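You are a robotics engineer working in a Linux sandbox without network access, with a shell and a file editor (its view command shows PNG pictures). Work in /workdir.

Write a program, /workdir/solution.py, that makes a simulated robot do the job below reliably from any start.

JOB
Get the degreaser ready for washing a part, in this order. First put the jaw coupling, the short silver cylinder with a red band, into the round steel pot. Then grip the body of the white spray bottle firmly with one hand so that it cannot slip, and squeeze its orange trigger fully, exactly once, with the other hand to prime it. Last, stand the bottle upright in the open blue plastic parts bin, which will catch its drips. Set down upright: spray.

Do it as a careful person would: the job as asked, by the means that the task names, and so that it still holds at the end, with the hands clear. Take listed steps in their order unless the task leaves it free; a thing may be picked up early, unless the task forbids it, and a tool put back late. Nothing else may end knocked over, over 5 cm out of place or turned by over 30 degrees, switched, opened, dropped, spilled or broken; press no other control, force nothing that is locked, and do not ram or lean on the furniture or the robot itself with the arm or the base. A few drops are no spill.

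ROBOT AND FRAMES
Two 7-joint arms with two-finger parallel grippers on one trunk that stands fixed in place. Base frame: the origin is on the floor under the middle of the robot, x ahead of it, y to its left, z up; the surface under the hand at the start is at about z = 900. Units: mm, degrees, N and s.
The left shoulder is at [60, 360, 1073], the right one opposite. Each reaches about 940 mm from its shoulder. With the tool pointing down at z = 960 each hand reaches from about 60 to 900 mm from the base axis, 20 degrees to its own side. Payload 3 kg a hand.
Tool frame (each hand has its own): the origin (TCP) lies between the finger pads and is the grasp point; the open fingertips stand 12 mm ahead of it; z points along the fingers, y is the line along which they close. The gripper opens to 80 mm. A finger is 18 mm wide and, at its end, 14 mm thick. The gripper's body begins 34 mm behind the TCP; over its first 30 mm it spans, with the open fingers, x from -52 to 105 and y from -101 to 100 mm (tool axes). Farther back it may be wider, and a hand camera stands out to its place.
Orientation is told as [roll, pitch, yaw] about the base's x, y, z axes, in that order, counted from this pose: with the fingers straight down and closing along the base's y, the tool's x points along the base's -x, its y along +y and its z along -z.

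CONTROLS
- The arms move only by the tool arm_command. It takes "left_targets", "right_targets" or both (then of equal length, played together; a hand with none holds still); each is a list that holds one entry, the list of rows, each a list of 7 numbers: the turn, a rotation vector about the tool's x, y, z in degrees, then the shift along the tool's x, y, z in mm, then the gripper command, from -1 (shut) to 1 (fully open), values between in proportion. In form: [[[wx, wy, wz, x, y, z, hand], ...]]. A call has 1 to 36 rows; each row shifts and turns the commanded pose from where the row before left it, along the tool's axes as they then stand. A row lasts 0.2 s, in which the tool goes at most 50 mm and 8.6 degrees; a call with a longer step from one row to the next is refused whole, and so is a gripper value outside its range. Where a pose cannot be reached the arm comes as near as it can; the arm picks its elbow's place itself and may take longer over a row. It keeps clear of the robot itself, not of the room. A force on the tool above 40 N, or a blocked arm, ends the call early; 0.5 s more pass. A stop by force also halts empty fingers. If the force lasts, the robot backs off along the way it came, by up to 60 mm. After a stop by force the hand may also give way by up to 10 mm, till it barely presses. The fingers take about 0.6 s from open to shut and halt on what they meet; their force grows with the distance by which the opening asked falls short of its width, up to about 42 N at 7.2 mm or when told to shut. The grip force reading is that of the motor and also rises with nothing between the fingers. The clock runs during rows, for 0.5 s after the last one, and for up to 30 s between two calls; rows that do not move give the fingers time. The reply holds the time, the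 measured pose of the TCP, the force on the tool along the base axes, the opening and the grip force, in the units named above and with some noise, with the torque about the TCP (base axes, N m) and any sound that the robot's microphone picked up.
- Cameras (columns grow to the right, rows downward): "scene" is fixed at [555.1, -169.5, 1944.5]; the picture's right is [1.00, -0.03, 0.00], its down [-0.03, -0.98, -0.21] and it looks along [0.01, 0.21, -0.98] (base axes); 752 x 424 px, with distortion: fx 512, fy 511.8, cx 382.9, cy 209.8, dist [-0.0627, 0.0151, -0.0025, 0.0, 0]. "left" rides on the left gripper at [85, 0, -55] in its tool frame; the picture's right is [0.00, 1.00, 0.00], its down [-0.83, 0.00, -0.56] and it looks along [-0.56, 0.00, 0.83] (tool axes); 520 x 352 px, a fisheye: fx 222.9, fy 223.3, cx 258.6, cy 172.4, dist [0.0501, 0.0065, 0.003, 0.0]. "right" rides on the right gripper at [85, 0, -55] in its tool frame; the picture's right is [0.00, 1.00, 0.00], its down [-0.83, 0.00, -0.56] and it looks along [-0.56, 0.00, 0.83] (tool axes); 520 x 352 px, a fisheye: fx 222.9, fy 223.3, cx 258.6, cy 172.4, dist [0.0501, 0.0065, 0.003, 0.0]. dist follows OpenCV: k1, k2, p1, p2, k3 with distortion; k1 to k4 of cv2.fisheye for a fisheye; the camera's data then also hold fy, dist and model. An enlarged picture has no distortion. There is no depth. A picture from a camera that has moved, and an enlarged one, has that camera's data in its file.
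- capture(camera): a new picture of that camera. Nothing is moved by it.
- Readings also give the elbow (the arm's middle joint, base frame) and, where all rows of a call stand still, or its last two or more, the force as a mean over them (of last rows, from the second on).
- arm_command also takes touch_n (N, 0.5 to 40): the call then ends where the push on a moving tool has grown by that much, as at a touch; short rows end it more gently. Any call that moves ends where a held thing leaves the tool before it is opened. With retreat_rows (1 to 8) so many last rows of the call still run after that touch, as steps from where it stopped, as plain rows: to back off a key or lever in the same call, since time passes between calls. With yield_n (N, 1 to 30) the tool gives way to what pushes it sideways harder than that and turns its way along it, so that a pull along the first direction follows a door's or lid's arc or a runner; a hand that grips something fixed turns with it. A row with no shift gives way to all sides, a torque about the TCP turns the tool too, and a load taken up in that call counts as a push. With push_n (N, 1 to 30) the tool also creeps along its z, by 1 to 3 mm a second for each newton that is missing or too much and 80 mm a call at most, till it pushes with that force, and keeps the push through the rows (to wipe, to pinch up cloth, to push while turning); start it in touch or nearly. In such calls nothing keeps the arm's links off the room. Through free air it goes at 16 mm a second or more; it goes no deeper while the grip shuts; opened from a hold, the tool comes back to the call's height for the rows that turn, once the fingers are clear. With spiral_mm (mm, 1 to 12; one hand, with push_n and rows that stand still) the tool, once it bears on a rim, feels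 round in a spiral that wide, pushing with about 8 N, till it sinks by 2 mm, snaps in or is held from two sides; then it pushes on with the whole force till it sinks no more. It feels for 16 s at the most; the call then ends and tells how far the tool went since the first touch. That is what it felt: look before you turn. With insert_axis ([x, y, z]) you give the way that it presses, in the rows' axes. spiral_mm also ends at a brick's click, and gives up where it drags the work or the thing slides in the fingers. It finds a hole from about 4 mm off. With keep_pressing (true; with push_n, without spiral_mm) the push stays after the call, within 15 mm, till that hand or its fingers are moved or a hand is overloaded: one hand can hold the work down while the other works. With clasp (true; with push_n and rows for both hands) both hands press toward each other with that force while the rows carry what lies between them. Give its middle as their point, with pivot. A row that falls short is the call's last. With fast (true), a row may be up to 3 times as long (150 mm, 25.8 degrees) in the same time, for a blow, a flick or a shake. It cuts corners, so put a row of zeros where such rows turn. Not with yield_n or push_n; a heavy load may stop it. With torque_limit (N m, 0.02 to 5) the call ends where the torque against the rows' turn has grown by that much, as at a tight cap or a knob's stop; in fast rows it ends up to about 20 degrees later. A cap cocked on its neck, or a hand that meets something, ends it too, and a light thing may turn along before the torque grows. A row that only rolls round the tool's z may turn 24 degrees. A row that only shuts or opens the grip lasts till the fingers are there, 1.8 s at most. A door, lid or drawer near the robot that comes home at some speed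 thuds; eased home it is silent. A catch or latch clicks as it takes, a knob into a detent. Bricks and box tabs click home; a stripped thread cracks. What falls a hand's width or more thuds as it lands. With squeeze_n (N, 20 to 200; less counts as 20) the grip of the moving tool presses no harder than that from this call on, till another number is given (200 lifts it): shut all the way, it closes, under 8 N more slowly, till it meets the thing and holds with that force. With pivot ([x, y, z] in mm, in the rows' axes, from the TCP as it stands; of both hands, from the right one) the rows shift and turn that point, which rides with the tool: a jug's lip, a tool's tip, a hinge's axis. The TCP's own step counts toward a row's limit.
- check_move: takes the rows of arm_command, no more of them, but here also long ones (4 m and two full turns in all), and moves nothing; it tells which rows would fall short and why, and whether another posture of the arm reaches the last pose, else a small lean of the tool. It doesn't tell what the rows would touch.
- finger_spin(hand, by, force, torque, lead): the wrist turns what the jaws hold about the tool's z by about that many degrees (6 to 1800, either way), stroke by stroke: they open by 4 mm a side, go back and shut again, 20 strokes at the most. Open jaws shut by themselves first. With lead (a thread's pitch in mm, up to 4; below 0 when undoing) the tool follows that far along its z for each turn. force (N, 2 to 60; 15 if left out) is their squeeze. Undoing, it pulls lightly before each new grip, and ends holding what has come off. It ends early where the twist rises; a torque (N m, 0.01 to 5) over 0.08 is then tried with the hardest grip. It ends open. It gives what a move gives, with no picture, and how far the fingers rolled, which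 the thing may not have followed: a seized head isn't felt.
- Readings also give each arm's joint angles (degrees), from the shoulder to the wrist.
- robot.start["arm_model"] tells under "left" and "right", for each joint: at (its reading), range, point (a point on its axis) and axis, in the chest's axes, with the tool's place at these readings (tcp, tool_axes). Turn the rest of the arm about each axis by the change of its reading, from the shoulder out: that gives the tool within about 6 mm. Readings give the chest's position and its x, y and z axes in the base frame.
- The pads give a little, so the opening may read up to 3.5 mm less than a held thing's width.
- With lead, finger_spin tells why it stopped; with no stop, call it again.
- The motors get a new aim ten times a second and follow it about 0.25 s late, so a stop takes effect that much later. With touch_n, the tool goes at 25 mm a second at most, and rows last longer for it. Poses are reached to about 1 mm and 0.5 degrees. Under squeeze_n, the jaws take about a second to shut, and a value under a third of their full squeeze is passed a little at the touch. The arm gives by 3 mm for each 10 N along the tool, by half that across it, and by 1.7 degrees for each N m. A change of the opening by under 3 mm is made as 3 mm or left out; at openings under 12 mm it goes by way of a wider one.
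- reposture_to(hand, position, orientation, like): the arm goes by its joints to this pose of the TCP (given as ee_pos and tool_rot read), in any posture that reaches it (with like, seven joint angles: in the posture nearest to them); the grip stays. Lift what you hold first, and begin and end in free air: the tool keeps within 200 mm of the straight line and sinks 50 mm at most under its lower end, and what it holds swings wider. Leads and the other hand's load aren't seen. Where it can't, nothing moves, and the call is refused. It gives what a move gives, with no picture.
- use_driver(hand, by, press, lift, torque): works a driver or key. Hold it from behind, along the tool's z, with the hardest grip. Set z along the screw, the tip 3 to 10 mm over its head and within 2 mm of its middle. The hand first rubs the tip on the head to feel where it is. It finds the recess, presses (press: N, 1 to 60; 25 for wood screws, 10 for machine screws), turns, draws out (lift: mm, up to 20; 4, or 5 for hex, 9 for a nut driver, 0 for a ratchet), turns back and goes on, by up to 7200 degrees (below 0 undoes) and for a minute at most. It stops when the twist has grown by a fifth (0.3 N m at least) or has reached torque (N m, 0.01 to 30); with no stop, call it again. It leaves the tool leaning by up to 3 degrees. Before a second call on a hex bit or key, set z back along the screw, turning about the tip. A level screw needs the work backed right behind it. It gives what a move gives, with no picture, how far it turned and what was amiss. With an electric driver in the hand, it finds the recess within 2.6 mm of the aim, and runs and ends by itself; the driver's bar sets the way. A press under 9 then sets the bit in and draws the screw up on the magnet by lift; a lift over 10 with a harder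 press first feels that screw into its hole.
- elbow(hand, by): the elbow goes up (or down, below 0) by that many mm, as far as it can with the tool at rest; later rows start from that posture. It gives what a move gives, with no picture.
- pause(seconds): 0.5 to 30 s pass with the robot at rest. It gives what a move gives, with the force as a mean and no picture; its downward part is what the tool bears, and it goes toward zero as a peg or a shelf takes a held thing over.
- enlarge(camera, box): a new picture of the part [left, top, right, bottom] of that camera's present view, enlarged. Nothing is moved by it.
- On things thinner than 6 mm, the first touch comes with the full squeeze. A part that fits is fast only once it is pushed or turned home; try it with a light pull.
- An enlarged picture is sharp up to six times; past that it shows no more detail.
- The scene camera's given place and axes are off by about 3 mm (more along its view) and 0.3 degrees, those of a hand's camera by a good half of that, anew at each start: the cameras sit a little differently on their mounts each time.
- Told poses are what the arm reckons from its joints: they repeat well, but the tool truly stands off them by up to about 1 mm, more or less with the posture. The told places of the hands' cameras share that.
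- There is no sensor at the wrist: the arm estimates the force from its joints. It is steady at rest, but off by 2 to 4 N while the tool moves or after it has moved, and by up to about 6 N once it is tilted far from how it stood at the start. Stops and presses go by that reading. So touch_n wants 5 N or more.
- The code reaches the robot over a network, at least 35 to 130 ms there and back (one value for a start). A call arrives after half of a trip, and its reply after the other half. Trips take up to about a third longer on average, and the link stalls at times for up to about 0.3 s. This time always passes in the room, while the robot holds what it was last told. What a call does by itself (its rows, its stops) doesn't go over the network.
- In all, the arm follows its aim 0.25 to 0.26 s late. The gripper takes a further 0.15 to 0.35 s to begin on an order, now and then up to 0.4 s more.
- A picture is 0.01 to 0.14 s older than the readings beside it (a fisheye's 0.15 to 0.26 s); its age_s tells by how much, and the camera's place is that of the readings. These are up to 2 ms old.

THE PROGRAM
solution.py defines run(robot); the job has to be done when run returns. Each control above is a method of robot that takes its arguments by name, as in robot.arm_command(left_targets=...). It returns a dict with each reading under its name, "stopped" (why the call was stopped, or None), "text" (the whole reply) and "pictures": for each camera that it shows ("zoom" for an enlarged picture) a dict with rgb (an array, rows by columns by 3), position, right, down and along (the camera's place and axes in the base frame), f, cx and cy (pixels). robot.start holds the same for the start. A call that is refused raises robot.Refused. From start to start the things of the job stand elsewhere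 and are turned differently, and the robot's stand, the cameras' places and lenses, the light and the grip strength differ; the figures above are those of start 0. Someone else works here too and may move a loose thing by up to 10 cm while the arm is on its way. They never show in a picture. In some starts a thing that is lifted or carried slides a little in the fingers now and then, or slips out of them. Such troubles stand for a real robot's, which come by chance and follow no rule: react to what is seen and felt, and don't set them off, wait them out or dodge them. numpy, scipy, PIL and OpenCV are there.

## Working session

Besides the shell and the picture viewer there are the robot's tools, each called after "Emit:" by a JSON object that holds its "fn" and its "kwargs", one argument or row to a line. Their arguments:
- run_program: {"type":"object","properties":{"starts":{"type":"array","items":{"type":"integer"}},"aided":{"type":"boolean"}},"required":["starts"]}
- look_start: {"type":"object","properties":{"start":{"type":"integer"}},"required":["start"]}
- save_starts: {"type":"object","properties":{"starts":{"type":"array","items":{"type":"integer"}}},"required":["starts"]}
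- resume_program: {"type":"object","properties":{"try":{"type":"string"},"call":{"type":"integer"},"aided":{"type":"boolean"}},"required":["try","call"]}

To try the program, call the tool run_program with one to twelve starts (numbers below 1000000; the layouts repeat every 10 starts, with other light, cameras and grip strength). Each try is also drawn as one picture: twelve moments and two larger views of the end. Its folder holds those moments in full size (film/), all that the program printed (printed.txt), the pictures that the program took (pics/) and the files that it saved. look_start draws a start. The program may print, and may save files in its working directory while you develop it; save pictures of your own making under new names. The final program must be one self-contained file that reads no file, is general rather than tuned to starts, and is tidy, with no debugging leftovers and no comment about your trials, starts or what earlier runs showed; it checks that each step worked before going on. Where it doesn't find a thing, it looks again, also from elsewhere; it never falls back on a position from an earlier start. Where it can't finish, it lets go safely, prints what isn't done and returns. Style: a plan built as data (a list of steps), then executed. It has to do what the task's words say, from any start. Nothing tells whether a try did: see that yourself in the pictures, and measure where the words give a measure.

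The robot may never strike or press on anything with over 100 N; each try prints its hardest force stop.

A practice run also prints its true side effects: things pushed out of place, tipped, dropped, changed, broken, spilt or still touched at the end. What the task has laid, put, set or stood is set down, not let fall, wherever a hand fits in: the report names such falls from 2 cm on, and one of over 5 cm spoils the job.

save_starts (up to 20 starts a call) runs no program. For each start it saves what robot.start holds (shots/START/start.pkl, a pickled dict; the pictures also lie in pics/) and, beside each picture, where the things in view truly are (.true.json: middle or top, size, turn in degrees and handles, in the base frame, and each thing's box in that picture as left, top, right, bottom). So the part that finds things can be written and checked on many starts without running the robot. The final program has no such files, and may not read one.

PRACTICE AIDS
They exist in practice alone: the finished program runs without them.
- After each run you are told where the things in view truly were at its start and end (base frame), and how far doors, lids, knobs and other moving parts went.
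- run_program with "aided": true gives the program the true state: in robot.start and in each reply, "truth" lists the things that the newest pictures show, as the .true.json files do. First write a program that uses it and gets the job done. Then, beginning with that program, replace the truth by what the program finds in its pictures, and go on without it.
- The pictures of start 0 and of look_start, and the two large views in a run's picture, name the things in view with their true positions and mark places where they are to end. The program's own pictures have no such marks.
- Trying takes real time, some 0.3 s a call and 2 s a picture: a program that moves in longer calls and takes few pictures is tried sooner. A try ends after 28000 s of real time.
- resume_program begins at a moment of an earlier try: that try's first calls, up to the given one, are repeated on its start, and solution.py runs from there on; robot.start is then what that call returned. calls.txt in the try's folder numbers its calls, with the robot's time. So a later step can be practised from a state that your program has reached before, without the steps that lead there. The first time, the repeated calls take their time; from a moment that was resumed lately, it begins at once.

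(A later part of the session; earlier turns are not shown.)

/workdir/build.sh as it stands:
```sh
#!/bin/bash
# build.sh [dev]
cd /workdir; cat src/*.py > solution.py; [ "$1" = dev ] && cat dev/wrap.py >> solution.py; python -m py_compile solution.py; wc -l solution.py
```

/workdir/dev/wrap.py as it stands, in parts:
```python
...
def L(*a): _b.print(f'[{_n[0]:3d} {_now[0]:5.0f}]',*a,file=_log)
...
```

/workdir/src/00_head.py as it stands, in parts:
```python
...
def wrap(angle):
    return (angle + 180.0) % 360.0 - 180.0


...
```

```bash
cd /workdir && cat src/50_job.py src/60_plan.py dev/wrap.py
```

```text
# --------------------------------------------------------------------------------------------
# Doing the work
# --------------------------------------------------------------------------------------------

LOOKOUTS = [(520.0, 200.0, 1330.0, -20.0, 90.0), (640.0, 400.0, 1310.0, 10.0, 90.0)]  # left; mirrored
LOOK_FROM = {"coupling": (STANDOFF, 45.0), "bottle": (STANDOFF, 75.0, 45.0, 20.0)}
COUPLING_FLATS, COUPLING_SEATED = 38.0, 44.0  # held wider than the latter, it may twist out
FINGERS_IN_POT = 14.0  # how far the TCP gets below the pot's rim, with the coupling held by its flats
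SLIDE_AT_MOST = 30.0
FIRM, TOUCH, SET_DOWN = 12.0, 8.0, 10.0

# How a hand that has gone in gets out again: its opening, the height that it first drops to, the way back
Exit = namedtuple("Exit", "opening height back")


def within(value, limits):
    return limits[0] <= value <= limits[1]


class Job:
    """The robot's hands, what it knows of the bench, and its skills."""

    def __init__(self, robot):
        self.robot = robot
        self.hands = [Hand(robot, "left"), Hand(robot, "right")]
        self.hands[0].other, self.hands[1].other = self.hands[::-1]
        self.postures = deque(PARKED_POSTURES)
        self.bench = None
        self.potted = self.squeezed = self.primed = False
        self.exits = {}  # of the hands that have gone in to a thing, in the order of going in
        self.tried = []  # the grasps of the present action
        self.carrier = None

    # ---- Looking ----

    def view(self, camera):
        return View(self.robot.capture(camera=camera)["pictures"][camera])

    def all_views(self):
        self.hands[0].settle()
        return {camera: self.view(camera) for camera in ("scene", "left", "right")}

    def sharpen(self, name, matches, views):
        """Measure a thing again in enlarged pictures."""
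        cameras, sharp = {view: camera for camera, view in views.items()}, []
        for view, _, place in (match for match in matches if match[0] in cameras):
            pixels = view.project(placed(THINGS[name].outline, place))
            middle, half = (pixels.min(0) + pixels.max(0)) / 2, 0.7 * np.ptp(pixels, axis=0).max()
            box = np.clip([middle - half, middle + half], 0, view.rgb.shape[1::-1]).astype(int)
            if np.ptp(box, axis=0).min() > 20:
                reply = self.robot.enlarge(camera=cameras[view], box=box.ravel().tolist())
                zoom = View(reply["pictures"]["zoom"], view.wood)
                sharp.append((zoom, *THINGS[name].measure(zoom, THINGS[name].confirm(zoom, place)[1])))
        return [match for match in sharp if match[1] > FAINT] or matches

    def survey(self):
        """Take both hands out of the way and find the things and the free room."""
        self.tried = []
        for hand in self.hands:
            self.park(hand)
        views = self.all_views()
        seen = list(views.values())
        found = {name: identify(name, seen) for name in THINGS if name != "coupling" or not self.potted}
        if found["bottle"]:
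            found["bottle"] = self.sharpen("bottle", found["bottle"], views)
        for lookout in LOOKOUTS:
            for hand in self.hands:
                if not all(found.values()):
                    hand.move(hand.on_own_side(lookout))
                    hand.settle()
                    seen.append(self.view(hand.name))
                    hand.move(hand.parking)
                    found = {name: matches or identify(name, seen) for name, matches in found.items()}
        missing = [name for name, matches in found.items() if not matches]
        if missing:
            raise Setback("not found: " + ", ".join(missing))
        self.bench = Bench.mapped({name: mean_place(matches) for name, matches in found.items()}, seen)

    def look_for_changes(self, *names):
        """Look round the things' last places without moving. Tells whether any has been moved."""
        views, moved = list(self.all_views().values()), False
        for name in names:
            last = self.bench.things[name]
            matches = identify(name, views, last)
            if matches and apart(mean_place(matches), last) > 20.0:
                self.bench.things[name], moved = mean_place(matches), True
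        return moved

    def sight(self, hand, name):
        """A thing's place as the hand's camera shows it; None if it isn't near its last place."""
        hand.settle()
        view, thing, last = self.view(hand.name), THINGS[name], self.bench.things[name]
        score, place = thing.measure(view, last)
        if score < FAINT:
            score, place = thing.measure(view, thing.confirm(view, last)[1])
        return place if score >= FAINT else None

    def track(self, hand, name):
        """Measure a thing's place again. Tells whether it is still there."""
        place = self.sight(hand, name)
        if place is not None:
            self.bench.things[name] = place
        return place is not None

    # ---- Going about ----

    def obstacles(self, hand):
        return self.bench.beside(hand.other)

    def park(self, hand):
        start, goal = hand.pose, hand.parking
        if np.linalg.norm(goal - start) > 15.0:
            way = self.bench and hand.arm.route(hand.joints, start, goal, self.obstacles(hand))
            for pose in way or [raised(start, max(goal[2] - start[2], 0.0)), goal]:
                hand.move(pose)
        hand.take_posture(self.postures[0])

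    def reach_for(self, grasp, name, yaw=None):
        """Bring open fingers round a thing, looking at it again and again on the way in."""
        hand, grip, overhead = grasp
        self.tried.append(grasp)

        def target():
            place = self.bench.things[name]
            pose = grip_pose(place if yaw is None else np.append(place[:3], yaw), grip)
            return raised(pose, -grip.part.dip)

        obstacles = self.obstacles(hand)
        moves = moves_in(raised(target(), grip.part.dip), overhead, obstacles, obstacles.without(name))
        if np.isinf(hand.arm.trace(hand.joints, hand.pose, moves)[1][0]):
            raise DeadEnd(f"no clear way to the {name}")
        hand.open_to(grip.part.entry)
        hand.move(moves[0][0])
        for standoff in LOOK_FROM[name]:
            self.exits[hand] = Exit(grip.part.entry, np.inf, STANDOFF - standoff)
            hand.move(backed(target(), standoff), LOADED if standoff == STANDOFF else SLOW)
            if not self.track(hand, name):
                raise Setback(f"the {name} is no longer where it was")
        self.exits[hand] = Exit(grip.part.entry, np.inf, STANDOFF)
        if hand.feel(target(), TOUCH) > 4.0:
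            raise Setback(f"touched something on the way to the {grip.part.name}")
        place = self.sight(hand, name)
        if place is None or apart(place, self.bench.things[name]) > 12.0:
            raise Setback(f"the {name} has shifted")

    def withdraw(self):
        """Set down whatever is carried, let go, and draw the hands back, the last one first."""
        hand, self.carrier = self.carrier, None
        if hand is not None:
            hand.settle()
            if hand.holds():
                hand.feel(raised(hand.pose, -300.0), SET_DOWN)
        while self.exits:
            hand, way = self.exits.popitem()
            hand.open_to(way.opening)
            hand.move(raised(hand.pose, min(way.height - hand.pose[2], 0.0)), CREEP)
            hand.move(backed(hand.pose, way.back), SLOW)

    # ---- Carrying ----

    def take_coupling(self, carry):
        hand = carry.grasp.hand
        self.reach_for(carry.grasp, "coupling", yaw=carry.source[3])
        hand.shut()
        for _ in range(3):
            if hand.width < COUPLING_SEATED:
                return
            turned = hand.pose + np.outer([40, -40, 25, -25], [0, 0, 0, 1, 0])
            clear = self.obstacles(hand).without("coupling")
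            moves = [(turned, clear, None), (backed(turned, STANDOFF), clear, None)]
            _, cost = hand.arm.trace(hand.joints, hand.pose, moves)
            if np.isinf(cost.min()):
                return
            hand.open_to(76.0)
            hand.move(turned[np.argmin(cost + [0, 0, 1, 1])], LOADED)
            hand.shut()

    def take_bottle(self, carry):
        hand, grip, _ = carry.grasp
        self.reach_for(carry.grasp, "bottle")
        self.exits[hand] = Exit(grip.part.loose, np.inf, STANDOFF)
        if grip.part.dip:
            hand.open_to(grip.part.loose)
            hand.move(raised(hand.pose, grip.part.dip), CREEP)
        hand.shut()

    def way_for(self, carry):
        """The carry, with its target turned if need be, and its waypoints from here; or two Nones."""
        hand = carry.grasp.hand
        for margin, turn in product((0.0, MARGIN_AT_A_PINCH), (0.0, 20.0, -20.0)):
            turned = carry._replace(target=carry.target + [0.0, 0.0, 0.0, turn])
            way = way_over(turned, hand.joints, hand.pose, self.obstacles(hand), margin)
            if way is not None:
                return turned, way
        return None, None

    def lower(self, hand, goal):
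        """Lower a held thing till it touches. Tells whether that was near the goal; if not, it is raised again."""
        start = hand.pose
        if hand.feel(goal, SET_DOWN) < SLIDE_AT_MOST + 8.0:
            return True
        hand.move(start, SLOW)
        return False

    def lower_into_pot(self, carry):
        hand, grip, _ = carry.grasp

        def over_pot(height):
            pose = grip_pose(np.append(self.bench.things["pot"][:3], carry.target[3]), grip)
            return raised(pose, height - pose[2])

        rim = TABLE_Z + POT_HEIGHT
        depth = FINGERS_IN_POT - 0.9 * max(hand.width - COUPLING_FLATS, 0.0) - (90.0 - grip.tilt) / 6.0
        for clearance in (18.0, 12.0):
            if not self.track(hand, "pot"):
                hand.move(raised(hand.pose, grip_pose(carry.target, grip)[2] + LIFTS["coupling"][0] - hand.pose[2]), SLOW)
                return False
            hand.move(over_pot(rim + COUPLING_HEIGHT + clearance), SLOW)
        return self.lower(hand, over_pot(rim - depth))

    def deliver(self, carry):
        """Stand the held thing on its target, following a container that is moved. Tells whether it did."""
        hand, grip, _ = carry.grasp
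        for _ in range(3):
            if carry.container is not None:
                carry = carry._replace(target=np.append(self.bench.things[carry.container][:2], carry.target[2:]))
            carry, way = self.way_for(carry)
            if way is None:
                return False
            for pose in way:
                hand.move(pose, SLOW if pose is way[0] else LOADED)
            if not hand.holds():
                raise Setback(f"the {carry.thing} has slipped out")
            if carry.container == "pot":
                if self.lower_into_pot(carry):
                    return True
                self.look_for_changes("pot")
            elif carry.container is None or not self.look_for_changes("bin"):
                if self.lower(hand, raised(grip_pose(carry.target, grip), -8.0)):
                    return True
        return False

    def carry(self, carry):
        (hand, grip, _), name = carry.grasp, carry.thing
        (self.take_coupling if name == "coupling" else self.take_bottle)(carry)
        if not within(hand.width, grip.part.widths):
            raise Setback(f"the {grip.part.name} isn't between the fingers")
        source = np.append(self.bench.things[name][:3], held_place(hand.pose, grip)[3])
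        if self.way_for(carry)[1] is None:
            raise DeadEnd(f"no clear way on with the {name}")
        self.carrier, height = hand, hand.pose[2] + BIN_FLOOR if grip.part is NECK else np.inf
        self.exits[hand] = Exit(max(grip.part.loose, hand.width + 4.0), height, STANDOFF)
        if not self.deliver(carry):
            self.deliver(carry._replace(target=source, container=None))
            raise Setback(f"the {name} couldn't be set down where it was meant to go")
        if not hand.holds():
            raise Setback(f"the {name} has slipped out")
        self.carrier = None
        self.bench.things[name] = held_place(hand.pose, grip)
        self.bench.things[name][2] = carry.target[2]
        self.withdraw()
        if not self.track(hand, name):
            raise Setback(f"the {name} doesn't stand where it was set down")
        if carry.container == "pot":
            self.potted = self.track(hand, "pot") and apart(self.bench.things["pot"], self.bench.things[name]) < 20.0

    # ---- Priming ----

    def prime(self, way):
        holder, squeezer = way.hold.hand, way.squeeze.hand
        self.reach_for(way.hold, "bottle")
        if not within(holder.shut(), BODY.widths) or holder.squeeze < FIRM:
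            raise Setback("the bottle's body isn't held firmly")
        self.reach_for(way.squeeze, "bottle")
        holder.settle()
        if not within(holder.width, BODY.widths) or holder.squeeze < FIRM:
            raise Setback("the bottle's body is no longer held firmly")
        middle = squeezer.pose
        squeezer.move(grip_pose(self.bench.things["bottle"], way.squeeze.grip._replace(u=12.5)), CREEP)
        self.squeezed = True
        if squeezer.shut() > TRIGGER.widths[1]:
            squeezer.shut()
        self.primed = within(squeezer.width, TRIGGER.widths)
        self.squeezed = squeezer.width >= TRIGGER.widths[0]
        squeezer.open_to(WIDE_OPEN)
        squeezer.move(middle, CREEP)
        self.withdraw()


# --------------------------------------------------------------------------------------------
# The plan
# --------------------------------------------------------------------------------------------

def best_carry(job, options, at_most=np.inf):
    """The cheapest of the (cost, carry) options that can be made in full; or None."""
    options = sorted(options, key=lambda option: option[0])
    return next((carry for cost, carry in options if cost < at_most and workable(carry, job.bench)), None)


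def carry_to_container(job, name):
    """A carry straight into the container if there is a fair one, else the first of several."""
    for over_spots, at_most in ((False, 3.3 * CARRY_COST), (True, np.inf)):
        relay = Relay(name, job.hands, job.bench, over_spots)
        carry = best_carry(job, relay.first_carries(relay.to_container()), at_most)
        if carry is not None:
            return carry
    return None


def next_for_coupling(job):
    """Carry the coupling on; where the bottle is in the way, that is stood aside first."""
    carry = carry_to_container(job, "coupling")
    if carry is None:
        relay = Relay("bottle", job.hands, job.bench, over_spots=True)
        room = np.minimum(*(apart(relay.places, job.bench.things[name]) for name in ("coupling", "pot")))
        ahead = relay.to_container_primed() + 4 * CARRY_COST * ramp(room, 280.0, 130.0)
        carry = best_carry(job, relay.first_carries(ahead))
    return carry


def next_for_priming(job):
    """Prime the bottle where it stands, or first stand it where both hands get at it with ease."""
    if job.squeezed:
        raise Setback("the trigger didn't go fully home, and may not be squeezed again")
    relay = Relay("bottle", job.hands, job.bench, over_spots=False)
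    (cost,), (priming,) = relay.primings(relay.sources, MARGIN_NOW)
    if cost < 2.5 * CARRY_COST:
        return priming
    relay = Relay("bottle", job.hands, job.bench, over_spots=True)
    return best_carry(job, relay.first_carries(relay.to_container_primed())) or priming


def next_for_bin(job):
    return carry_to_container(job, "bottle")


def bottle_in_bin(job):
    bottle, parts_bin = job.bench.things["bottle"], job.bench.things["bin"]
    offset = bottle[:3] - parts_bin[:3]
    return (abs(offset @ unit(parts_bin[3])) < BIN_HALF_LENGTH - 35.0
            and abs(offset @ unit(parts_bin[3] + 90.0)) < BIN_HALF_WIDTH - 25.0)


Step = namedtuple("Step", "aim is_done next_action")

PLAN = [
    Step("put the jaw coupling into the pot", lambda job: job.potted, next_for_coupling),
    Step("hold the bottle and squeeze its trigger once", lambda job: job.primed, next_for_priming),
    Step("stand the bottle in the bin", bottle_in_bin, next_for_bin),
]
SKILLS = {Carry: Job.carry, Prime: Job.prime}
MOST_ACTIONS, MOST_SETBACKS = 20, 8


def recover(job, setback):
    """Let go of everything and note what has moved, so that the hands can leave safely."""
    print("Setback:", setback)
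    for hand, grip, _ in job.tried:
        hand.blame[grip] += getattr(setback, "blame", 1)
    try:
        job.withdraw()
        if job.bench is not None:
            job.look_for_changes(*job.bench.things)
    except (Setback, job.robot.Refused) as trouble:
        print("While letting go:", trouble)


def run(robot):
    job, steps, actions, setbacks = Job(robot), list(PLAN), 0, 0
    while setbacks <= MOST_SETBACKS:
        try:
            job.survey()
            while steps and steps[0].is_done(job):
                print("Done:", steps.pop(0).aim)
            if not steps or actions == MOST_ACTIONS or setbacks == MOST_SETBACKS:
                break
            action, actions = steps[0].next_action(job), actions + 1
            if action is None:
                job.postures.rotate()
                raise Setback("found no way to reach the things from this posture")
            SKILLS[type(action)](job, action)
            for hand in job.hands:
                hand.blame.clear()
        except (Setback, robot.Refused) as setback:
            recover(job, setback)
            setbacks += 1
    for step in steps:
        print("Not done:", step.aim)


# ======== development logging only ========
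import time as _time, pickle as _pickle, builtins as _b, traceback as _tb
_log=open('log.txt','w',buffering=1); _T={}; _now=[0.0]; _n=[0]
def L(*a): _b.print(f'[{_n[0]:3d} {_now[0]:5.0f}]',*a,file=_log)
def print(*a): L('PRINT',*a); _b.print(*a)
_NAMES={'jaw coupling':'coupling','oil pot':'pot','degreaser spray':'bottle','blue parts bin':'bin'}
def _truth(r):
    for t in r.get('truth') or []:
        n=_NAMES.get(t['name'])
        if t['name']=='degreaser spray trigger': _T['trigger']=t['now']
        if not n: continue
        c=t.get('centre',t.get('top')); z=t['foot_top_z'][0] if 'foot_top_z' in t else 900.
        p=np.array([c[0],c[1],z,t['yaw']],float)
        if n=='bottle': p[3]=(p[3]+360)%360-180; p[:2]-=3.0*unit(p[3])[:2]
        if n=='bin': p[3]=wrap(p[3]-90)
        _C[n]=np.array(c,float); _T[n]=p; _T[n+'_tilt']=t.get('tilt',0)
def _err(n,p):
    if n not in _T: return ''
    e=p-_T[n]; e[3]=wrap(e[3]) if n in('bottle','bin') else 0
    return f'err {np.round(e,1).tolist()} tilt {_T[n+"_tilt"]}'
class _Robot:
    def __init__(s,r): s._r=r; s.start=r.start; s.Refused=r.Refused; s.pics=[]; _truth(r.start)
    def __getattr__(s,k):
        def f(**kw):
            _n[0]+=1; r=getattr(s._r,k)(**kw); _now[0]=r.get('time_s',_now[0]); _truth(r)
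            if r.get('stopped') and 'as much as was asked' not in r['stopped']: L('STOP',r['stopped'])
            for line in r['text'].splitlines():
                if line.startswith('heard'): L(line)
            if r.get('pictures'): s.pics.append((_n[0],k,kw,r['pictures'],dict(_T)))
            return r
        return f
def _patch(cls,name,after):
    f=getattr(cls,name)
    def g(self,*a,**k):
        t=_time.process_time(); r=f(self,*a,**k); after(self,r,_time.process_time()-t,*a,**k); return r
    setattr(cls,name,g)
_patch(Job,'survey',lambda s,r,t: [L('survey',n,np.round(p).tolist(),_err(n,p)) for n,p in s.bench.things.items()]+[L('  cpu',round(t,1),'joints',[np.round(np.degrees(h.joints)).tolist() for h in s.hands])])
_patch(Job,'sight',lambda s,r,t,h,n,*a: L('track',h.name,n,r is not None,np.round(s.bench.things[n] if r is None else r).tolist(),_err(n,s.bench.things[n] if r is None else r),'tcp z',h.pose[2]))
_patch(Job,'look_for_changes',lambda s,r,t,*ns: L('changes',r,[(n,_err(n,s.bench.things[n])) for n in ns]))
_patch(Hand,'shut',lambda s,r,t: L('shut',s.name,r,s.squeeze))
_patch(Hand,'feel',lambda s,r,t,goal,force: L('feel',s.name,'left',round(r,1),'z',s.pose[2],'w',s.width,s.reading[s.name+'_force']))
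class _Free:
    def cases(s,c): return s
    def gap(s,b,table=True): return np.full(len(b),999.)
_mv=Hand.move
def _move(self,goal,step=FAST):
    far=np.linalg.norm(goal-self.pose)>60
    if far: j,c=self.arm.trace(self.joints,self.pose,[(goal,_Free(),None)]); 
    try: _mv(self,goal,step)
    finally:
        if far: L('move',self.name,np.round(goal).tolist(),'off',round(float(np.linalg.norm(goal-self.pose)),1),'dq',np.round(np.degrees(abs(self.joints-j[0]).max())),'w',self.width)
Hand.move=_move
def _G(g): return f'{g.hand.name} {g.grip.part.name.split()[-1]} turn {g.grip.turn} tilt {g.grip.tilt} over {g.overhead:.0f}'
def _say(a):
    _cur[0]=a
    if isinstance(a,Carry): return f'CARRY {a.thing} {_G(a.grasp)} {np.round(a.source).tolist()} -> {np.round(a.target).tolist()} {a.container}'
    return f'PRIME {_G(a.hold)} | {_G(a.squeeze)}'
_cur=[None]; _C={}; _last=[None]
_snd=Hand._send
def _send(self,rows,**o):
    r=_snd(self,rows,**o); a=_cur[0]
    if isinstance(a,Carry) and a.grasp.hand is self and a.thing in _C and self.grip_order==-1:
        rel=(_C[a.thing]-self.pose[:3])@np.array([unit(self.pose[3]),unit(self.pose[3]+90),[0,0,1]]).T
        now=np.array([*rel,_T[a.thing+'_tilt']])
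        if _last[0] is None or abs(now-_last[0]).max()>1.9: L('  inhand',np.round(now).tolist(),'z',self.pose[2],'w',self.width); _last[0]=now
    return r
Hand._send=_send
for _k,_f in list(SKILLS.items()):
    SKILLS[_k]=lambda job,a,_f=_f:(L(_say(a)),_f(job,a))
_run=run
def run(robot):
    r=_Robot(robot)
    try: _run(r)
    except Exception: L(_tb.format_exc()); raise
    finally:
        for p in r.pics:
            for pic in p[3].values(): pic['rgb']=cv2.imencode('.png',pic['rgb'])[1]
        _pickle.dump(r.pics,open('pics.pkl','wb'))
```

```bash
cd /workdir && python - <<'E'
s=open('dev/wrap.py').read()
s=s.replace("""                if line.startswith('heard'): L(line)
""","""                if line.startswith('heard') or 'leant' in line: L(line)
""")
open('dev/wrap.py','w').write(s)
E
./build.sh dev
```

```text
1508 solution.py
```

Emit:
{"fn": "run_program", "kwargs": {
  "starts": [30,31,32,33,34,35,36,37,38,39,22,26],
  "aided": true
}}

```text
start 30: the program ran to its end; ended at 303 s after 187 calls; force stops 0; side effects: none; picture: runs/016_start30/film.png
truly, at the start (base frame, mm): jaw coupling middle [775.0, -229.0, 928.0], turned 113.0 degrees; oil pot middle [574.0, 49.0, 940.0], turned -29.0 degrees; degreaser spray middle [752.0, 116.0, 1035.0], turned 1.0 degrees; degreaser spray trigger middle [715.0, 115.0, 1125.0], turned to -0.0 degrees (shut 0.0, open 20.0); blue parts bin top [635.0, 256.0, 904.0], turned -98.0 degrees; blue parts bin middle [635.0, 256.0, 945.0], turned -98.0 degrees; sponge middle [420.0, -220.0, 916.0]; housing blank middle [400.0, -20.0, 915.0], turned -79.0 degrees; housing blank middle [400.0, 220.0, 915.0], turned -93.0 degrees; belt pulley middle [591.0, -320.0, 915.0], turned -93.0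 degrees; housing blank middle [400.0, 100.0, 915.0], turned -86.0 degrees
truly, at the end (base frame, mm): jaw coupling middle [575.0, 44.0, 934.0], turned 136.0 degrees; oil pot middle [576.0, 47.0, 940.0], turned -27.0 degrees; degreaser spray middle [634.0, 254.0, 1039.0], turned -48.0 degrees; degreaser spray trigger middle [610.0, 282.0, 1129.0], turned to -0.0 degrees (shut 0.0, open 20.0); bow shackle middle [400.0, -506.0, 910.0], turned -93.0 degrees; housing blank middle [400.0, 220.0, 915.0], turned -93.0 degrees; bow shackle middle [520.0, -506.0, 910.0], turned -86.0 degrees; sponge middle [420.0, -220.0, 916.0]
truly, parts that move: degreaser spray trigger turns from 0 (shut) to 20 (open) degrees: -0 at the start, -0 to 20 on the way, -0 at the end; main bench screw drawer slides from 0 (shut) to 400 (open) mm: 0 at the start, 0 to 0 on the way, 0 at the end
Done: put the jaw coupling into the pot
Done: hold the bottle and squeeze its trigger once
Done: stand the bottle in the bin

start 31: the program ran to its end; ended at 311 s after 193 calls; force stops 0; side effects: none; picture: runs/016_start31/film.png
truly, at the start (base frame, mm): jaw coupling middle [690.0, -462.0, 928.0], turned 85.0 degrees; oil pot middle [616.0, -112.0, 940.0], turned -19.0 degrees; degreaser spray middle [796.0, -220.0, 1035.0], turned 179.0 degrees; degreaser spray trigger middle [833.0, -221.0, 1125.0], turned to -0.0 degrees (shut 0.0, open 20.0); blue parts bin top [626.0, 244.0, 904.0], turned 126.0 degrees; sponge middle [370.0, -270.0, 916.0]; blue parts bin middle [626.0, 244.0, 945.0], turned 126.0 degrees; housing blank middle [350.0, 170.0, 915.0], turned -93.0 degrees; belt pulley middle [600.0, -456.0, 915.0], turned -93.0 degrees; housing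 blank middle [350.0, 50.0, 915.0], turned -86.0 degrees; housing blank middle [350.0, -70.0, 915.0], turned -79.0 degrees; bow shackle middle [470.0, -556.0, 910.0], turned -86.0 degrees
truly, at the end (base frame, mm): jaw coupling middle [615.0, -113.0, 934.0], turned 120.0 degrees; oil pot middle [616.0, -112.0, 940.0], turned -19.0 degrees; degreaser spray middle [627.0, 244.0, 1039.0], turned -166.0 degrees; degreaser spray trigger middle [663.0, 252.0, 1129.0], turned to -0.0 degrees (shut 0.0, open 20.0); bow shackle middle [350.0, -556.0, 910.0], turned -93.0 degrees; sponge middle [370.0, -270.0, 916.0]; bow shackle middle [470.0, -556.0, 910.0], turned -86.0 degrees
truly, parts that move: degreaser spray trigger turns from 0 (shut) to 20 (open) degrees: -0 at the start, -0 to 20 on the way, -0 at the end
Done: put the jaw coupling into the pot
Done: hold the bottle and squeeze its trigger once
Done: stand the bottle in the bin

start 32: the program ran to its end; ended at 227 s after 149 calls; force stops 0; side effects: none; picture: runs/016_start32/film.png
truly, at the start (base frame, mm): jaw coupling middle [705.0, -166.0, 928.0], turned -61.0 degrees; oil pot middle [559.0, 322.0, 940.0], turned 90.0 degrees; degreaser spray middle [818.0, -140.0, 1035.0], turned -99.0 degrees; degreaser spray trigger middle [824.0, -103.0, 1125.0], turned to -0.0 degrees (shut 0.0, open 20.0); blue parts bin top [702.0, 117.0, 904.0], turned -20.0 degrees; belt pulley middle [600.0, -321.0, 915.0], turned -93.0 degrees; blue parts bin middle [702.0, 117.0, 945.0], turned -20.0 degrees; sponge middle [370.0, -170.0, 916.0]; bow shackle middle [470.0, -456.0, 910.0], turned -86.0 degrees; hand file middle [750.0, -450.0, 911.0], turned -93.0 degrees; housing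 blank middle [350.0, 270.0, 915.0], turned -93.0 degrees; bow shackle middle [350.0, -456.0, 910.0], turned -93.0 degrees; housing blank middle [350.0, 150.0, 915.0], turned -86.0 degrees
truly, at the end (base frame, mm): jaw coupling middle [560.0, 323.0, 934.0], turned 0.0 degrees; oil pot middle [558.0, 323.0, 940.0], turned 90.0 degrees; degreaser spray middle [705.0, 122.0, 1039.0], turned -99.0 degrees; degreaser spray trigger middle [710.0, 159.0, 1129.0], turned to -0.0 degrees (shut 0.0, open 20.0); blue parts bin top [702.0, 117.0, 904.0], turned -20.0 degrees; bow shackle middle [350.0, -456.0, 910.0], turned -93.0 degrees; housing blank middle [350.0, 270.0, 915.0], turned -93.0 degrees; bow shackle middle [470.0, -456.0, 910.0], turned -86.0 degrees
truly, parts that move: degreaser spray trigger turns from 0 (shut) to 20 (open) degrees: -0 at the start, -0 to 20 on the way, -0 at the end
Done: put the jaw coupling into the pot
Done: hold the bottle and squeeze its trigger once
Done: stand the bottle in the bin

start 33: the program ran to its end; ended at 299 s after 189 calls; force stops 0; side effects: none; picture: runs/016_start33/film.png
truly, at the start (base frame, mm): jaw coupling middle [756.0, -225.0, 928.0], turned -11.0 degrees; oil pot middle [569.0, 132.0, 940.0], turned -155.0 degrees; degreaser spray middle [799.0, 96.0, 1035.0], turned -8.0 degrees; degreaser spray trigger middle [762.0, 101.0, 1125.0], turned to -0.0 degrees (shut 0.0, open 20.0); blue parts bin top [908.0, 296.0, 904.0], turned 2.0 degrees; sponge middle [420.0, -220.0, 916.0]; housing blank middle [400.0, -20.0, 915.0], turned -79.0 degrees; housing blank middle [400.0, 220.0, 915.0], turned -93.0 degrees; belt pulley middle [650.0, -234.0, 915.0], turned -93.0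 degrees; housing blank middle [400.0, 100.0, 915.0], turned -86.0 degrees
truly, at the end (base frame, mm): jaw coupling middle [570.0, 135.0, 934.0], turned 60.0 degrees; oil pot middle [569.0, 132.0, 940.0], turned -155.0 degrees; degreaser spray middle [911.0, 298.0, 1039.0], turned -77.0 degrees; degreaser spray trigger middle [903.0, 334.0, 1129.0], turned to -0.0 degrees (shut 0.0, open 20.0); bow shackle middle [400.0, -506.0, 910.0], turned -93.0 degrees; housing blank middle [400.0, 220.0, 915.0], turned -93.0 degrees; bow shackle middle [520.0, -506.0, 910.0], turned -86.0 degrees; sponge middle [420.0, -220.0, 916.0]
truly, parts that move: degreaser spray trigger turns from 0 (shut) to 20 (open) degrees: -0 at the start, -0 to 20 on the way, -0 at the end; main bench screw drawer slides from 0 (shut) to 400 (open) mm: 0 at the start, 0 to 0 on the way, 0 at the end
Done: put the jaw coupling into the pot
Done: hold the bottle and squeeze its trigger once
Done: stand the bottle in the bin

start 34: the program ran to its end; ended at 765 s after 440 calls; force stops 0; side effects: degreaser tipped; picture: runs/016_start34/film.png
truly, at the start (base frame, mm): jaw coupling middle [713.0, -268.0, 928.0], turned -34.0 degrees; oil pot middle [631.0, -39.0, 940.0], turned -26.0 degrees; degreaser spray middle [792.0, -142.0, 1035.0], turned -75.0 degrees; blue parts bin top [849.0, 167.0, 904.0], turned 77.0 degrees; belt pulley middle [600.0, -399.0, 915.0], turned -93.0 degrees; housing blank middle [350.0, 100.0, 915.0], turned -86.0 degrees; sponge middle [370.0, -220.0, 916.0]; housing blank middle [350.0, 220.0, 915.0], turned -93.0 degrees; bow shackle middle [470.0, -506.0, 910.0], turned -86.0 degrees; housing blank middle [350.0, -20.0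, 915.0], turned -79.0 degrees; bow shackle middle [350.0, -506.0, 910.0], turned -93.0 degrees
truly, at the end (base frame, mm): jaw coupling middle [632.0, -40.0, 934.0], turned -45.0 degrees; oil pot middle [632.0, -39.0, 940.0], turned -26.0 degrees; degreaser spray middle [504.0, -31.0, 953.0], turned 81.0 degrees; degreaser spray trigger middle [490.0, -121.0, 918.0], turned to -0.0 degrees (shut 0.0, open 20.0); blue parts bin top [849.0, 167.0, 904.0], turned 77.0 degrees; bow shackle middle [350.0, -506.0, 910.0], turned -93.0 degrees; bow shackle middle [470.0, -506.0, 910.0], turned -86.0 degrees; housing blank middle [350.0, 220.0, 915.0], turned -93.0 degrees; sponge middle [370.0, -220.0, 916.0]
truly, parts that move: degreaser spray trigger turns from 0 (shut) to 20 (open) degrees: -0 at the start, -0 to 20 on the way, -0 at the end
Setback: the coupling is no longer where it was
Done: put the jaw coupling into the pot
Setback: no clear way to the bottle
Setback: the right hand was stopped in row 4 (right hand): the held thing left the tool; the commanded pose is now the measured one
Setback: the left hand was stopped in row 4 (left hand): the held thing left the tool; the commanded pose is now the measured one
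Done: hold the bottle and squeeze its trigger once
Setback: the left hand was stopped in row 5 (left hand): the held thing left the tool; the commanded pose is now the measured one
Setback: not found: bottle
Setback: not found: bottle
Setback: not found: bottle
Setback: not found: bottle
Not done: stand the bottle in the bin

start 35: the program ran to its end; ended at 352 s after 239 calls; force stops 0; side effects: none; picture: runs/016_start35/film.png
truly, at the start (base frame, mm): jaw coupling middle [633.0, -123.0, 928.0], turned -78.0 degrees; oil pot middle [642.0, 31.0, 940.0], turned 53.0 degrees; degreaser spray middle [758.0, -119.0, 1035.0], turned -178.0 degrees; degreaser spray trigger middle [795.0, -118.0, 1125.0], turned to -0.0 degrees (shut 0.0, open 20.0); blue parts bin top [812.0, 240.0, 904.0], turned -160.0 degrees; sponge middle [420.0, -220.0, 916.0]; blue parts bin middle [812.0, 240.0, 945.0], turned -160.0 degrees; housing blank middle [400.0, 220.0, 915.0], turned -93.0 degrees; housing blank middle [400.0, 100.0, 915.0], turned -86.0 degrees; housing blank middle [400.0, -20.0, 915.0], turned -79.0 degrees; bow shackle middle [400.0, -506.0, 910.0], turned -93.0 degrees; belt pulley middle [650.0, -406.0, 915.0], turned -93.0 degrees; bow shackle middle [520.0, -506.0, 910.0], turned -86.0 degrees
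truly, at the end (base frame, mm): jaw coupling middle [642.0, 32.0, 934.0], turned -30.0 degrees; oil pot middle [642.0, 32.0, 940.0], turned 54.0 degrees; degreaser spray middle [817.0, 238.0, 1039.0], turned 150.0 degrees; degreaser spray trigger middle [848.0, 219.0, 1129.0], turned to -0.0 degrees (shut 0.0, open 20.0); bow shackle middle [400.0, -506.0, 910.0], turned -93.0 degrees; housing blank middle [400.0, 220.0, 915.0], turned -93.0 degrees; bow shackle middle [520.0, -506.0, 910.0], turned -86.0 degrees; sponge middle [420.0, -220.0, 916.0]
truly, parts that move: degreaser spray trigger turns from 0 (shut) to 20 (open) degrees: -0 at the start, -0 to 20 on the way, -0 at the end; main bench screw drawer slides from 0 (shut) to 400 (open) mm: 0 at the start, 0 to 0 on the way, 0 at the end
Setback: the right hand was stopped in row 6 (right hand): the held thing left the tool; the commanded pose is now the measured one
Setback: the coupling couldn't be set down where it was meant to go
Done: put the jaw coupling into the pot
Done: hold the bottle and squeeze its trigger once
Done: stand the bottle in the bin

start 36: the program ran to its end; ended at 305 s after 182 calls; force stops 0; side effects: none; picture: runs/016_start36/film.png
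truly, at the start (base frame, mm): jaw coupling middle [773.0, -247.0, 928.0], turned -154.0 degrees; oil pot middle [523.0, -22.0, 940.0], turned 19.0 degrees; degreaser spray middle [721.0, 122.0, 1035.0], turned -177.0 degrees; degreaser spray trigger middle [758.0, 124.0, 1125.0], turned to -0.0 degrees (shut 0.0, open 20.0); blue parts bin top [502.0, 312.0, 904.0], turned -168.0 degrees; blue parts bin middle [502.0, 312.0, 945.0], turned -168.0 degrees; housing blank middle [350.0, 220.0, 915.0], turned -93.0 degrees; belt pulley middle [600.0, -261.0, 915.0], turned -93.0 degrees; sponge middle [370.0, -220.0, 916.0]; housing blank middle [350.0, 100.0, 915.0], turned -86.0 degrees; housing blank middle [350.0, -20.0, 915.0], turned -79.0 degrees
truly, at the end (base frame, mm): jaw coupling middle [523.0, -22.0, 934.0], turned -135.0 degrees; oil pot middle [523.0, -22.0, 940.0], turned 19.0 degrees; degreaser spray middle [502.0, 313.0, 1039.0], turned -90.0 degrees; degreaser spray trigger middle [502.0, 350.0, 1129.0], turned to -0.0 degrees (shut 0.0, open 20.0); bow shackle middle [350.0, -506.0, 910.0], turned -93.0 degrees; bow shackle middle [470.0, -506.0, 910.0], turned -86.0 degrees; housing blank middle [350.0, 220.0, 915.0], turned -93.0 degrees; sponge middle [370.0, -220.0, 916.0]; blue parts bin middle [502.0, 312.0, 945.0], turned -168.0 degrees
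truly, parts that move: degreaser spray trigger turns from 0 (shut) to 20 (open) degrees: -0 at the start, -0 to 20 on the way, -0 at the end
Done: put the jaw coupling into the pot
Done: hold the bottle and squeeze its trigger once
Done: stand the bottle in the bin

start 37: the program ran to its end; ended at 511 s after 299 calls; force stops 0; side effects: degreaser tipped; bench bin was pushed out of place; degreaser was dropped, not set down; picture: runs/016_start37/film.png
truly, at the start (base frame, mm): jaw coupling middle [749.0, -318.0, 928.0], turned -164.0 degrees; oil pot middle [695.0, -194.0, 940.0], turned -6.0 degrees; degreaser spray middle [574.0, -213.0, 1035.0], turned 121.0 degrees; degreaser spray trigger middle [593.0, -245.0, 1125.0], turned to -0.0 degrees (shut 0.0, open 20.0); blue parts bin top [718.0, 249.0, 904.0], turned 144.0 degrees; bow shackle middle [520.0, -506.0, 910.0], turned -86.0 degrees; bow shackle middle [400.0, -506.0, 910.0], turned -93.0 degrees; sponge middle [420.0, -220.0, 916.0]; housing blank middle [400.0, 100.0, 915.0], turned -86.0 degrees; housing blank middle [400.0, 220.0, 915.0], turned -93.0 degrees; belt pulley middle [650.0, -472.0, 915.0], turned -93.0 degrees; housing blank middle [400.0, -20.0, 915.0], turned -79.0 degrees
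truly, at the end (base frame, mm): jaw coupling middle [692.0, -198.0, 934.0], turned 147.0 degrees; oil pot middle [693.0, -197.0, 940.0], turned -10.0 degrees; degreaser spray middle [686.0, 296.0, 927.0], turned -103.0 degrees; degreaser spray trigger middle [782.0, 312.0, 925.0], turned to -0.0 degrees (shut 0.0, open 20.0); blue parts bin top [877.0, 166.0, 904.0], turned 135.0 degrees; bow shackle middle [400.0, -506.0, 910.0], turned -93.0 degrees; housing blank middle [400.0, 220.0, 915.0], turned -93.0 degrees; bow shackle middle [520.0, -506.0, 910.0], turned -86.0 degrees; sponge middle [420.0, -220.0, 916.0]
truly, parts that move: degreaser spray trigger turns from 0 (shut) to 20 (open) degrees: -0 at the start, -0 to -0 on the way, -0 at the end; main bench gauge drawer slides from 0 (shut) to 400 (open) mm: 0 at the start, 0 to 0 on the way, 0 at the end; main bench screw drawer slides from 0 (shut) to 400 (open) mm: 0 at the start, 0 to 0 on the way, 0 at the end
Setback: the coupling is no longer where it was
Setback: the right hand was stopped in row 9 (right hand): the held thing left the tool; the commanded pose is now the measured one
Done: put the jaw coupling into the pot
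Setback: no clear way to the bottle
Setback: the bottle doesn't stand where it was set down
Setback: the bottle is no longer where it was
Setback: the bottle is no longer where it was
Setback: the bottle is no longer where it was
Setback: the bottle is no longer where it was
Not done: hold the bottle and squeeze its trigger once
Not done: stand the bottle in the bin

start 38: the program ran to its end; ended at 314 s after 207 calls; force stops 0; side effects: none; picture: runs/016_start38/film.png
truly, at the start (base frame, mm): jaw coupling middle [649.0, 133.0, 928.0], turned -96.0 degrees; oil pot middle [611.0, 271.0, 940.0], turned -123.0 degrees; degreaser spray middle [756.0, 94.0, 1035.0], turned -146.0 degrees; degreaser spray trigger middle [787.0, 115.0, 1125.0], turned to -0.0 degrees (shut 0.0, open 20.0); blue parts bin top [874.0, 326.0, 904.0], turned -112.0 degrees; housing blank middle [450.0, 270.0, 915.0], turned -93.0 degrees; housing blank middle [450.0, 30.0, 915.0], turned -79.0 degrees; sponge middle [470.0, -170.0, 916.0]; housing blank middle [450.0, 150.0, 915.0], turned -86.0 degrees
truly, at the end (base frame, mm): jaw coupling middle [612.0, 270.0, 934.0], turned -76.0 degrees; oil pot middle [610.0, 271.0, 940.0], turned -124.0 degrees; degreaser spray middle [878.0, 327.0, 1039.0], turned -166.0 degrees; degreaser spray trigger middle [914.0, 335.0, 1129.0], turned to -0.0 degrees (shut 0.0, open 20.0); bow shackle middle [450.0, -456.0, 910.0], turned -93.0 degrees; housing blank middle [450.0, 270.0, 915.0], turned -93.0 degrees
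truly, parts that move: degreaser spray trigger turns from 0 (shut) to 20 (open) degrees: -0 at the start, -0 to 20 on the way, -0 at the end; main bench screw drawer slides from 0 (shut) to 400 (open) mm: 0 at the start, 0 to 0 on the way, 0 at the end; main bench nut drawer slides from 0 (shut) to 400 (open) mm: 0 at the start, 0 to 0 on the way, 0 at the end
Setback: the left hand was stopped in row 8 (left hand): the held thing left the tool; the commanded pose is now the measured one
Setback: the left hand was stopped in row 7 (left hand): the held thing left the tool; the commanded pose is now the measured one
Done: put the jaw coupling into the pot
Done: hold the bottle and squeeze its trigger once
Done: stand the bottle in the bin

start 39: the program ran to its end; ended at 588 s after 347 calls; force stops 0; side effects: degreaser tipped; picture: runs/016_start39/film.png
truly, at the start (base frame, mm): jaw coupling middle [770.0, -253.0, 928.0], turned -48.0 degrees; oil pot middle [469.0, 163.0, 940.0], turned 77.0 degrees; degreaser spray middle [706.0, -118.0, 1035.0], turned -170.0 degrees; degreaser spray trigger middle [743.0, -111.0, 1125.0], turned to -0.0 degrees (shut 0.0, open 20.0); blue parts bin top [675.0, 209.0, 904.0], turned -15.0 degrees; blue parts bin middle [675.0, 209.0, 945.0], turned -15.0 degrees; belt pulley middle [600.0, -253.0, 915.0], turned -93.0 degrees; sponge middle [370.0, -270.0, 916.0]; housing blank middle [350.0, 170.0, 915.0], turned -93.0 degrees; housing blank middle [350.0, -70.0, 915.0], turned -79.0 degrees; bow shackle middle [470.0, -556.0, 910.0], turned -86.0 degrees
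truly, at the end (base frame, mm): jaw coupling middle [469.0, 161.0, 934.0], turned -30.0 degrees; oil pot middle [469.0, 162.0, 940.0], turned 78.0 degrees; degreaser spray middle [717.0, -65.0, 927.0], turned -97.0 degrees; degreaser spray trigger middle [811.0, -40.0, 925.0], turned to -0.0 degrees (shut 0.0, open 20.0); blue parts bin top [675.0, 209.0, 904.0], turned -15.0 degrees; bow shackle middle [350.0, -556.0, 910.0], turned -93.0 degrees; sponge middle [370.0, -270.0, 916.0]; bow shackle middle [470.0, -556.0, 910.0], turned -86.0 degrees
truly, parts that move: degreaser spray trigger turns from 0 (shut) to 20 (open) degrees: -0 at the start, -0 to 20 on the way, -0 at the end
Setback: the coupling is no longer where it was
Done: put the jaw coupling into the pot
Done: hold the bottle and squeeze its trigger once
Setback: the left hand was stopped in row 6 (left hand): the held thing left the tool; the commanded pose is now the measured one
Setback: not found: bottle
Setback: the bottle is no longer where it was
Setback: the bottle is no longer where it was
Setback: not found: bottle
Setback: not found: bottle
Setback: not found: bottle
Not done: stand the bottle in the bin

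start 22: the program ran to its end; ended at 475 s after 246 calls; force stops 0; side effects: degreaser tipped; oil pot was pushed out of place; picture: runs/016_start22/film.png
truly, at the start (base frame, mm): jaw coupling middle [705.0, -166.0, 928.0], turned -61.0 degrees; oil pot middle [559.0, 322.0, 940.0], turned 90.0 degrees; degreaser spray middle [818.0, -140.0, 1035.0], turned -99.0 degrees; degreaser spray trigger middle [824.0, -103.0, 1125.0], turned to -0.0 degrees (shut 0.0, open 20.0); blue parts bin top [702.0, 117.0, 904.0], turned -20.0 degrees; housing blank middle [350.0, 150.0, 915.0], turned -86.0 degrees; housing blank middle [350.0, 270.0, 915.0], turned -93.0 degrees; belt pulley middle [600.0, -321.0, 915.0], turned -93.0 degrees; blue parts bin middle [702.0, 117.0, 945.0], turned -20.0 degrees; housing blank middle [350.0, 30.0, 915.0], turned -79.0 degrees; sponge middle [370.0, -170.0, 916.0]; bow shackle middle [470.0, -456.0, 910.0], turned -86.0 degrees; hand file middle [750.0, -450.0, 911.0], turned -93.0 degrees; bow shackle middle [350.0, -456.0, 910.0], turned -93.0 degrees
truly, at the end (base frame, mm): jaw coupling middle [575.0, 300.0, 934.0], turned -176.0 degrees; oil pot middle [571.0, 308.0, 940.0], turned 140.0 degrees; degreaser spray middle [992.0, -162.0, 927.0], turned -110.0 degrees; degreaser spray trigger middle [1089.0, -159.0, 925.0], turned to -0.0 degrees (shut 0.0, open 20.0); blue parts bin top [702.0, 117.0, 904.0], turned -20.0 degrees; bow shackle middle [350.0, -456.0, 910.0], turned -93.0 degrees; housing blank middle [350.0, 270.0, 915.0], turned -93.0 degrees; bow shackle middle [470.0, -456.0, 910.0], turned -86.0 degrees
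truly, parts that move: degreaser spray trigger turns from 0 (shut) to 20 (open) degrees: -0 at the start, -0 to -0 on the way, -0 at the end
Setback: the left hand was stopped in row 21 (left hand): the held thing left the tool; the commanded pose is now the measured one
Setback: the left hand was stopped in row 4 (left hand): the held thing left the tool; the commanded pose is now the measured one
Setback: not found: bottle
Setback: not found: bottle
Setback: not found: bottle
Setback: not found: bottle
Setback: not found: bottle
Setback: not found: bottle
Setback: not found: bottle
Not done: put the jaw coupling into the pot
Not done: hold the bottle and squeeze its trigger once
Not done: stand the bottle in the bin

start 26: the program ran to its end; ended at 532 s after 265 calls; force stops 0; side effects: degreaser tipped; degreaser was dropped, not set down; picture: runs/016_start26/film.png
truly, at the start (base frame, mm): jaw coupling middle [773.0, -247.0, 928.0], turned -154.0 degrees; oil pot middle [523.0, -22.0, 940.0], turned 19.0 degrees; degreaser spray middle [722.0, 122.0, 1035.0], turned -177.0 degrees; degreaser spray trigger middle [758.0, 124.0, 1125.0], turned to -0.0 degrees (shut 0.0, open 20.0); blue parts bin top [502.0, 312.0, 904.0], turned -168.0 degrees; blue parts bin middle [502.0, 312.0, 945.0], turned -168.0 degrees; housing blank middle [350.0, 220.0, 915.0], turned -93.0 degrees; belt pulley middle [600.0, -261.0, 915.0], turned -93.0 degrees; housing blank middle [350.0, 100.0, 915.0], turned -86.0 degrees; sponge middle [370.0, -220.0, 916.0]; housing blank middle [350.0, -20.0, 915.0], turned -79.0 degrees
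truly, at the end (base frame, mm): jaw coupling middle [510.0, -36.0, 934.0], turned -153.0 degrees; oil pot middle [516.0, -31.0, 940.0], turned 18.0 degrees; degreaser spray middle [897.0, 103.0, 927.0], turned -148.0 degrees; degreaser spray trigger middle [976.0, 46.0, 925.0], turned to -0.0 degrees (shut 0.0, open 20.0); blue parts bin top [502.0, 312.0, 904.0], turned -168.0 degrees; bow shackle middle [350.0, -506.0, 910.0], turned -93.0 degrees; bow shackle middle [470.0, -506.0, 910.0], turned -86.0 degrees; housing blank middle [350.0, 220.0, 915.0], turned -93.0 degrees; sponge middle [370.0, -220.0, 916.0]; blue parts bin middle [502.0, 312.0, 945.0], turned -168.0 degrees
truly, parts that move: degreaser spray trigger turns from 0 (shut) to 20 (open) degrees: -0 at the start, -0 to -0 on the way, -0 at the end
Setback: the right hand was stopped in row 14 (right hand): the held thing left the tool; the commanded pose is now the measured one
Setback: the coupling has slipped out
Setback: the left hand was stopped in row 9 (left hand): the held thing left the tool; the commanded pose is now the measured one
Setback: not found: bottle
Setback: not found: bottle
Setback: not found: bottle
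Setback: not found: bottle
Setback: not found: bottle
Setback: not found: bottle
Not done: put the jaw coupling into the pot
Not done: hold the bottle and squeeze its trigger once
Not done: stand the bottle in the bin
```

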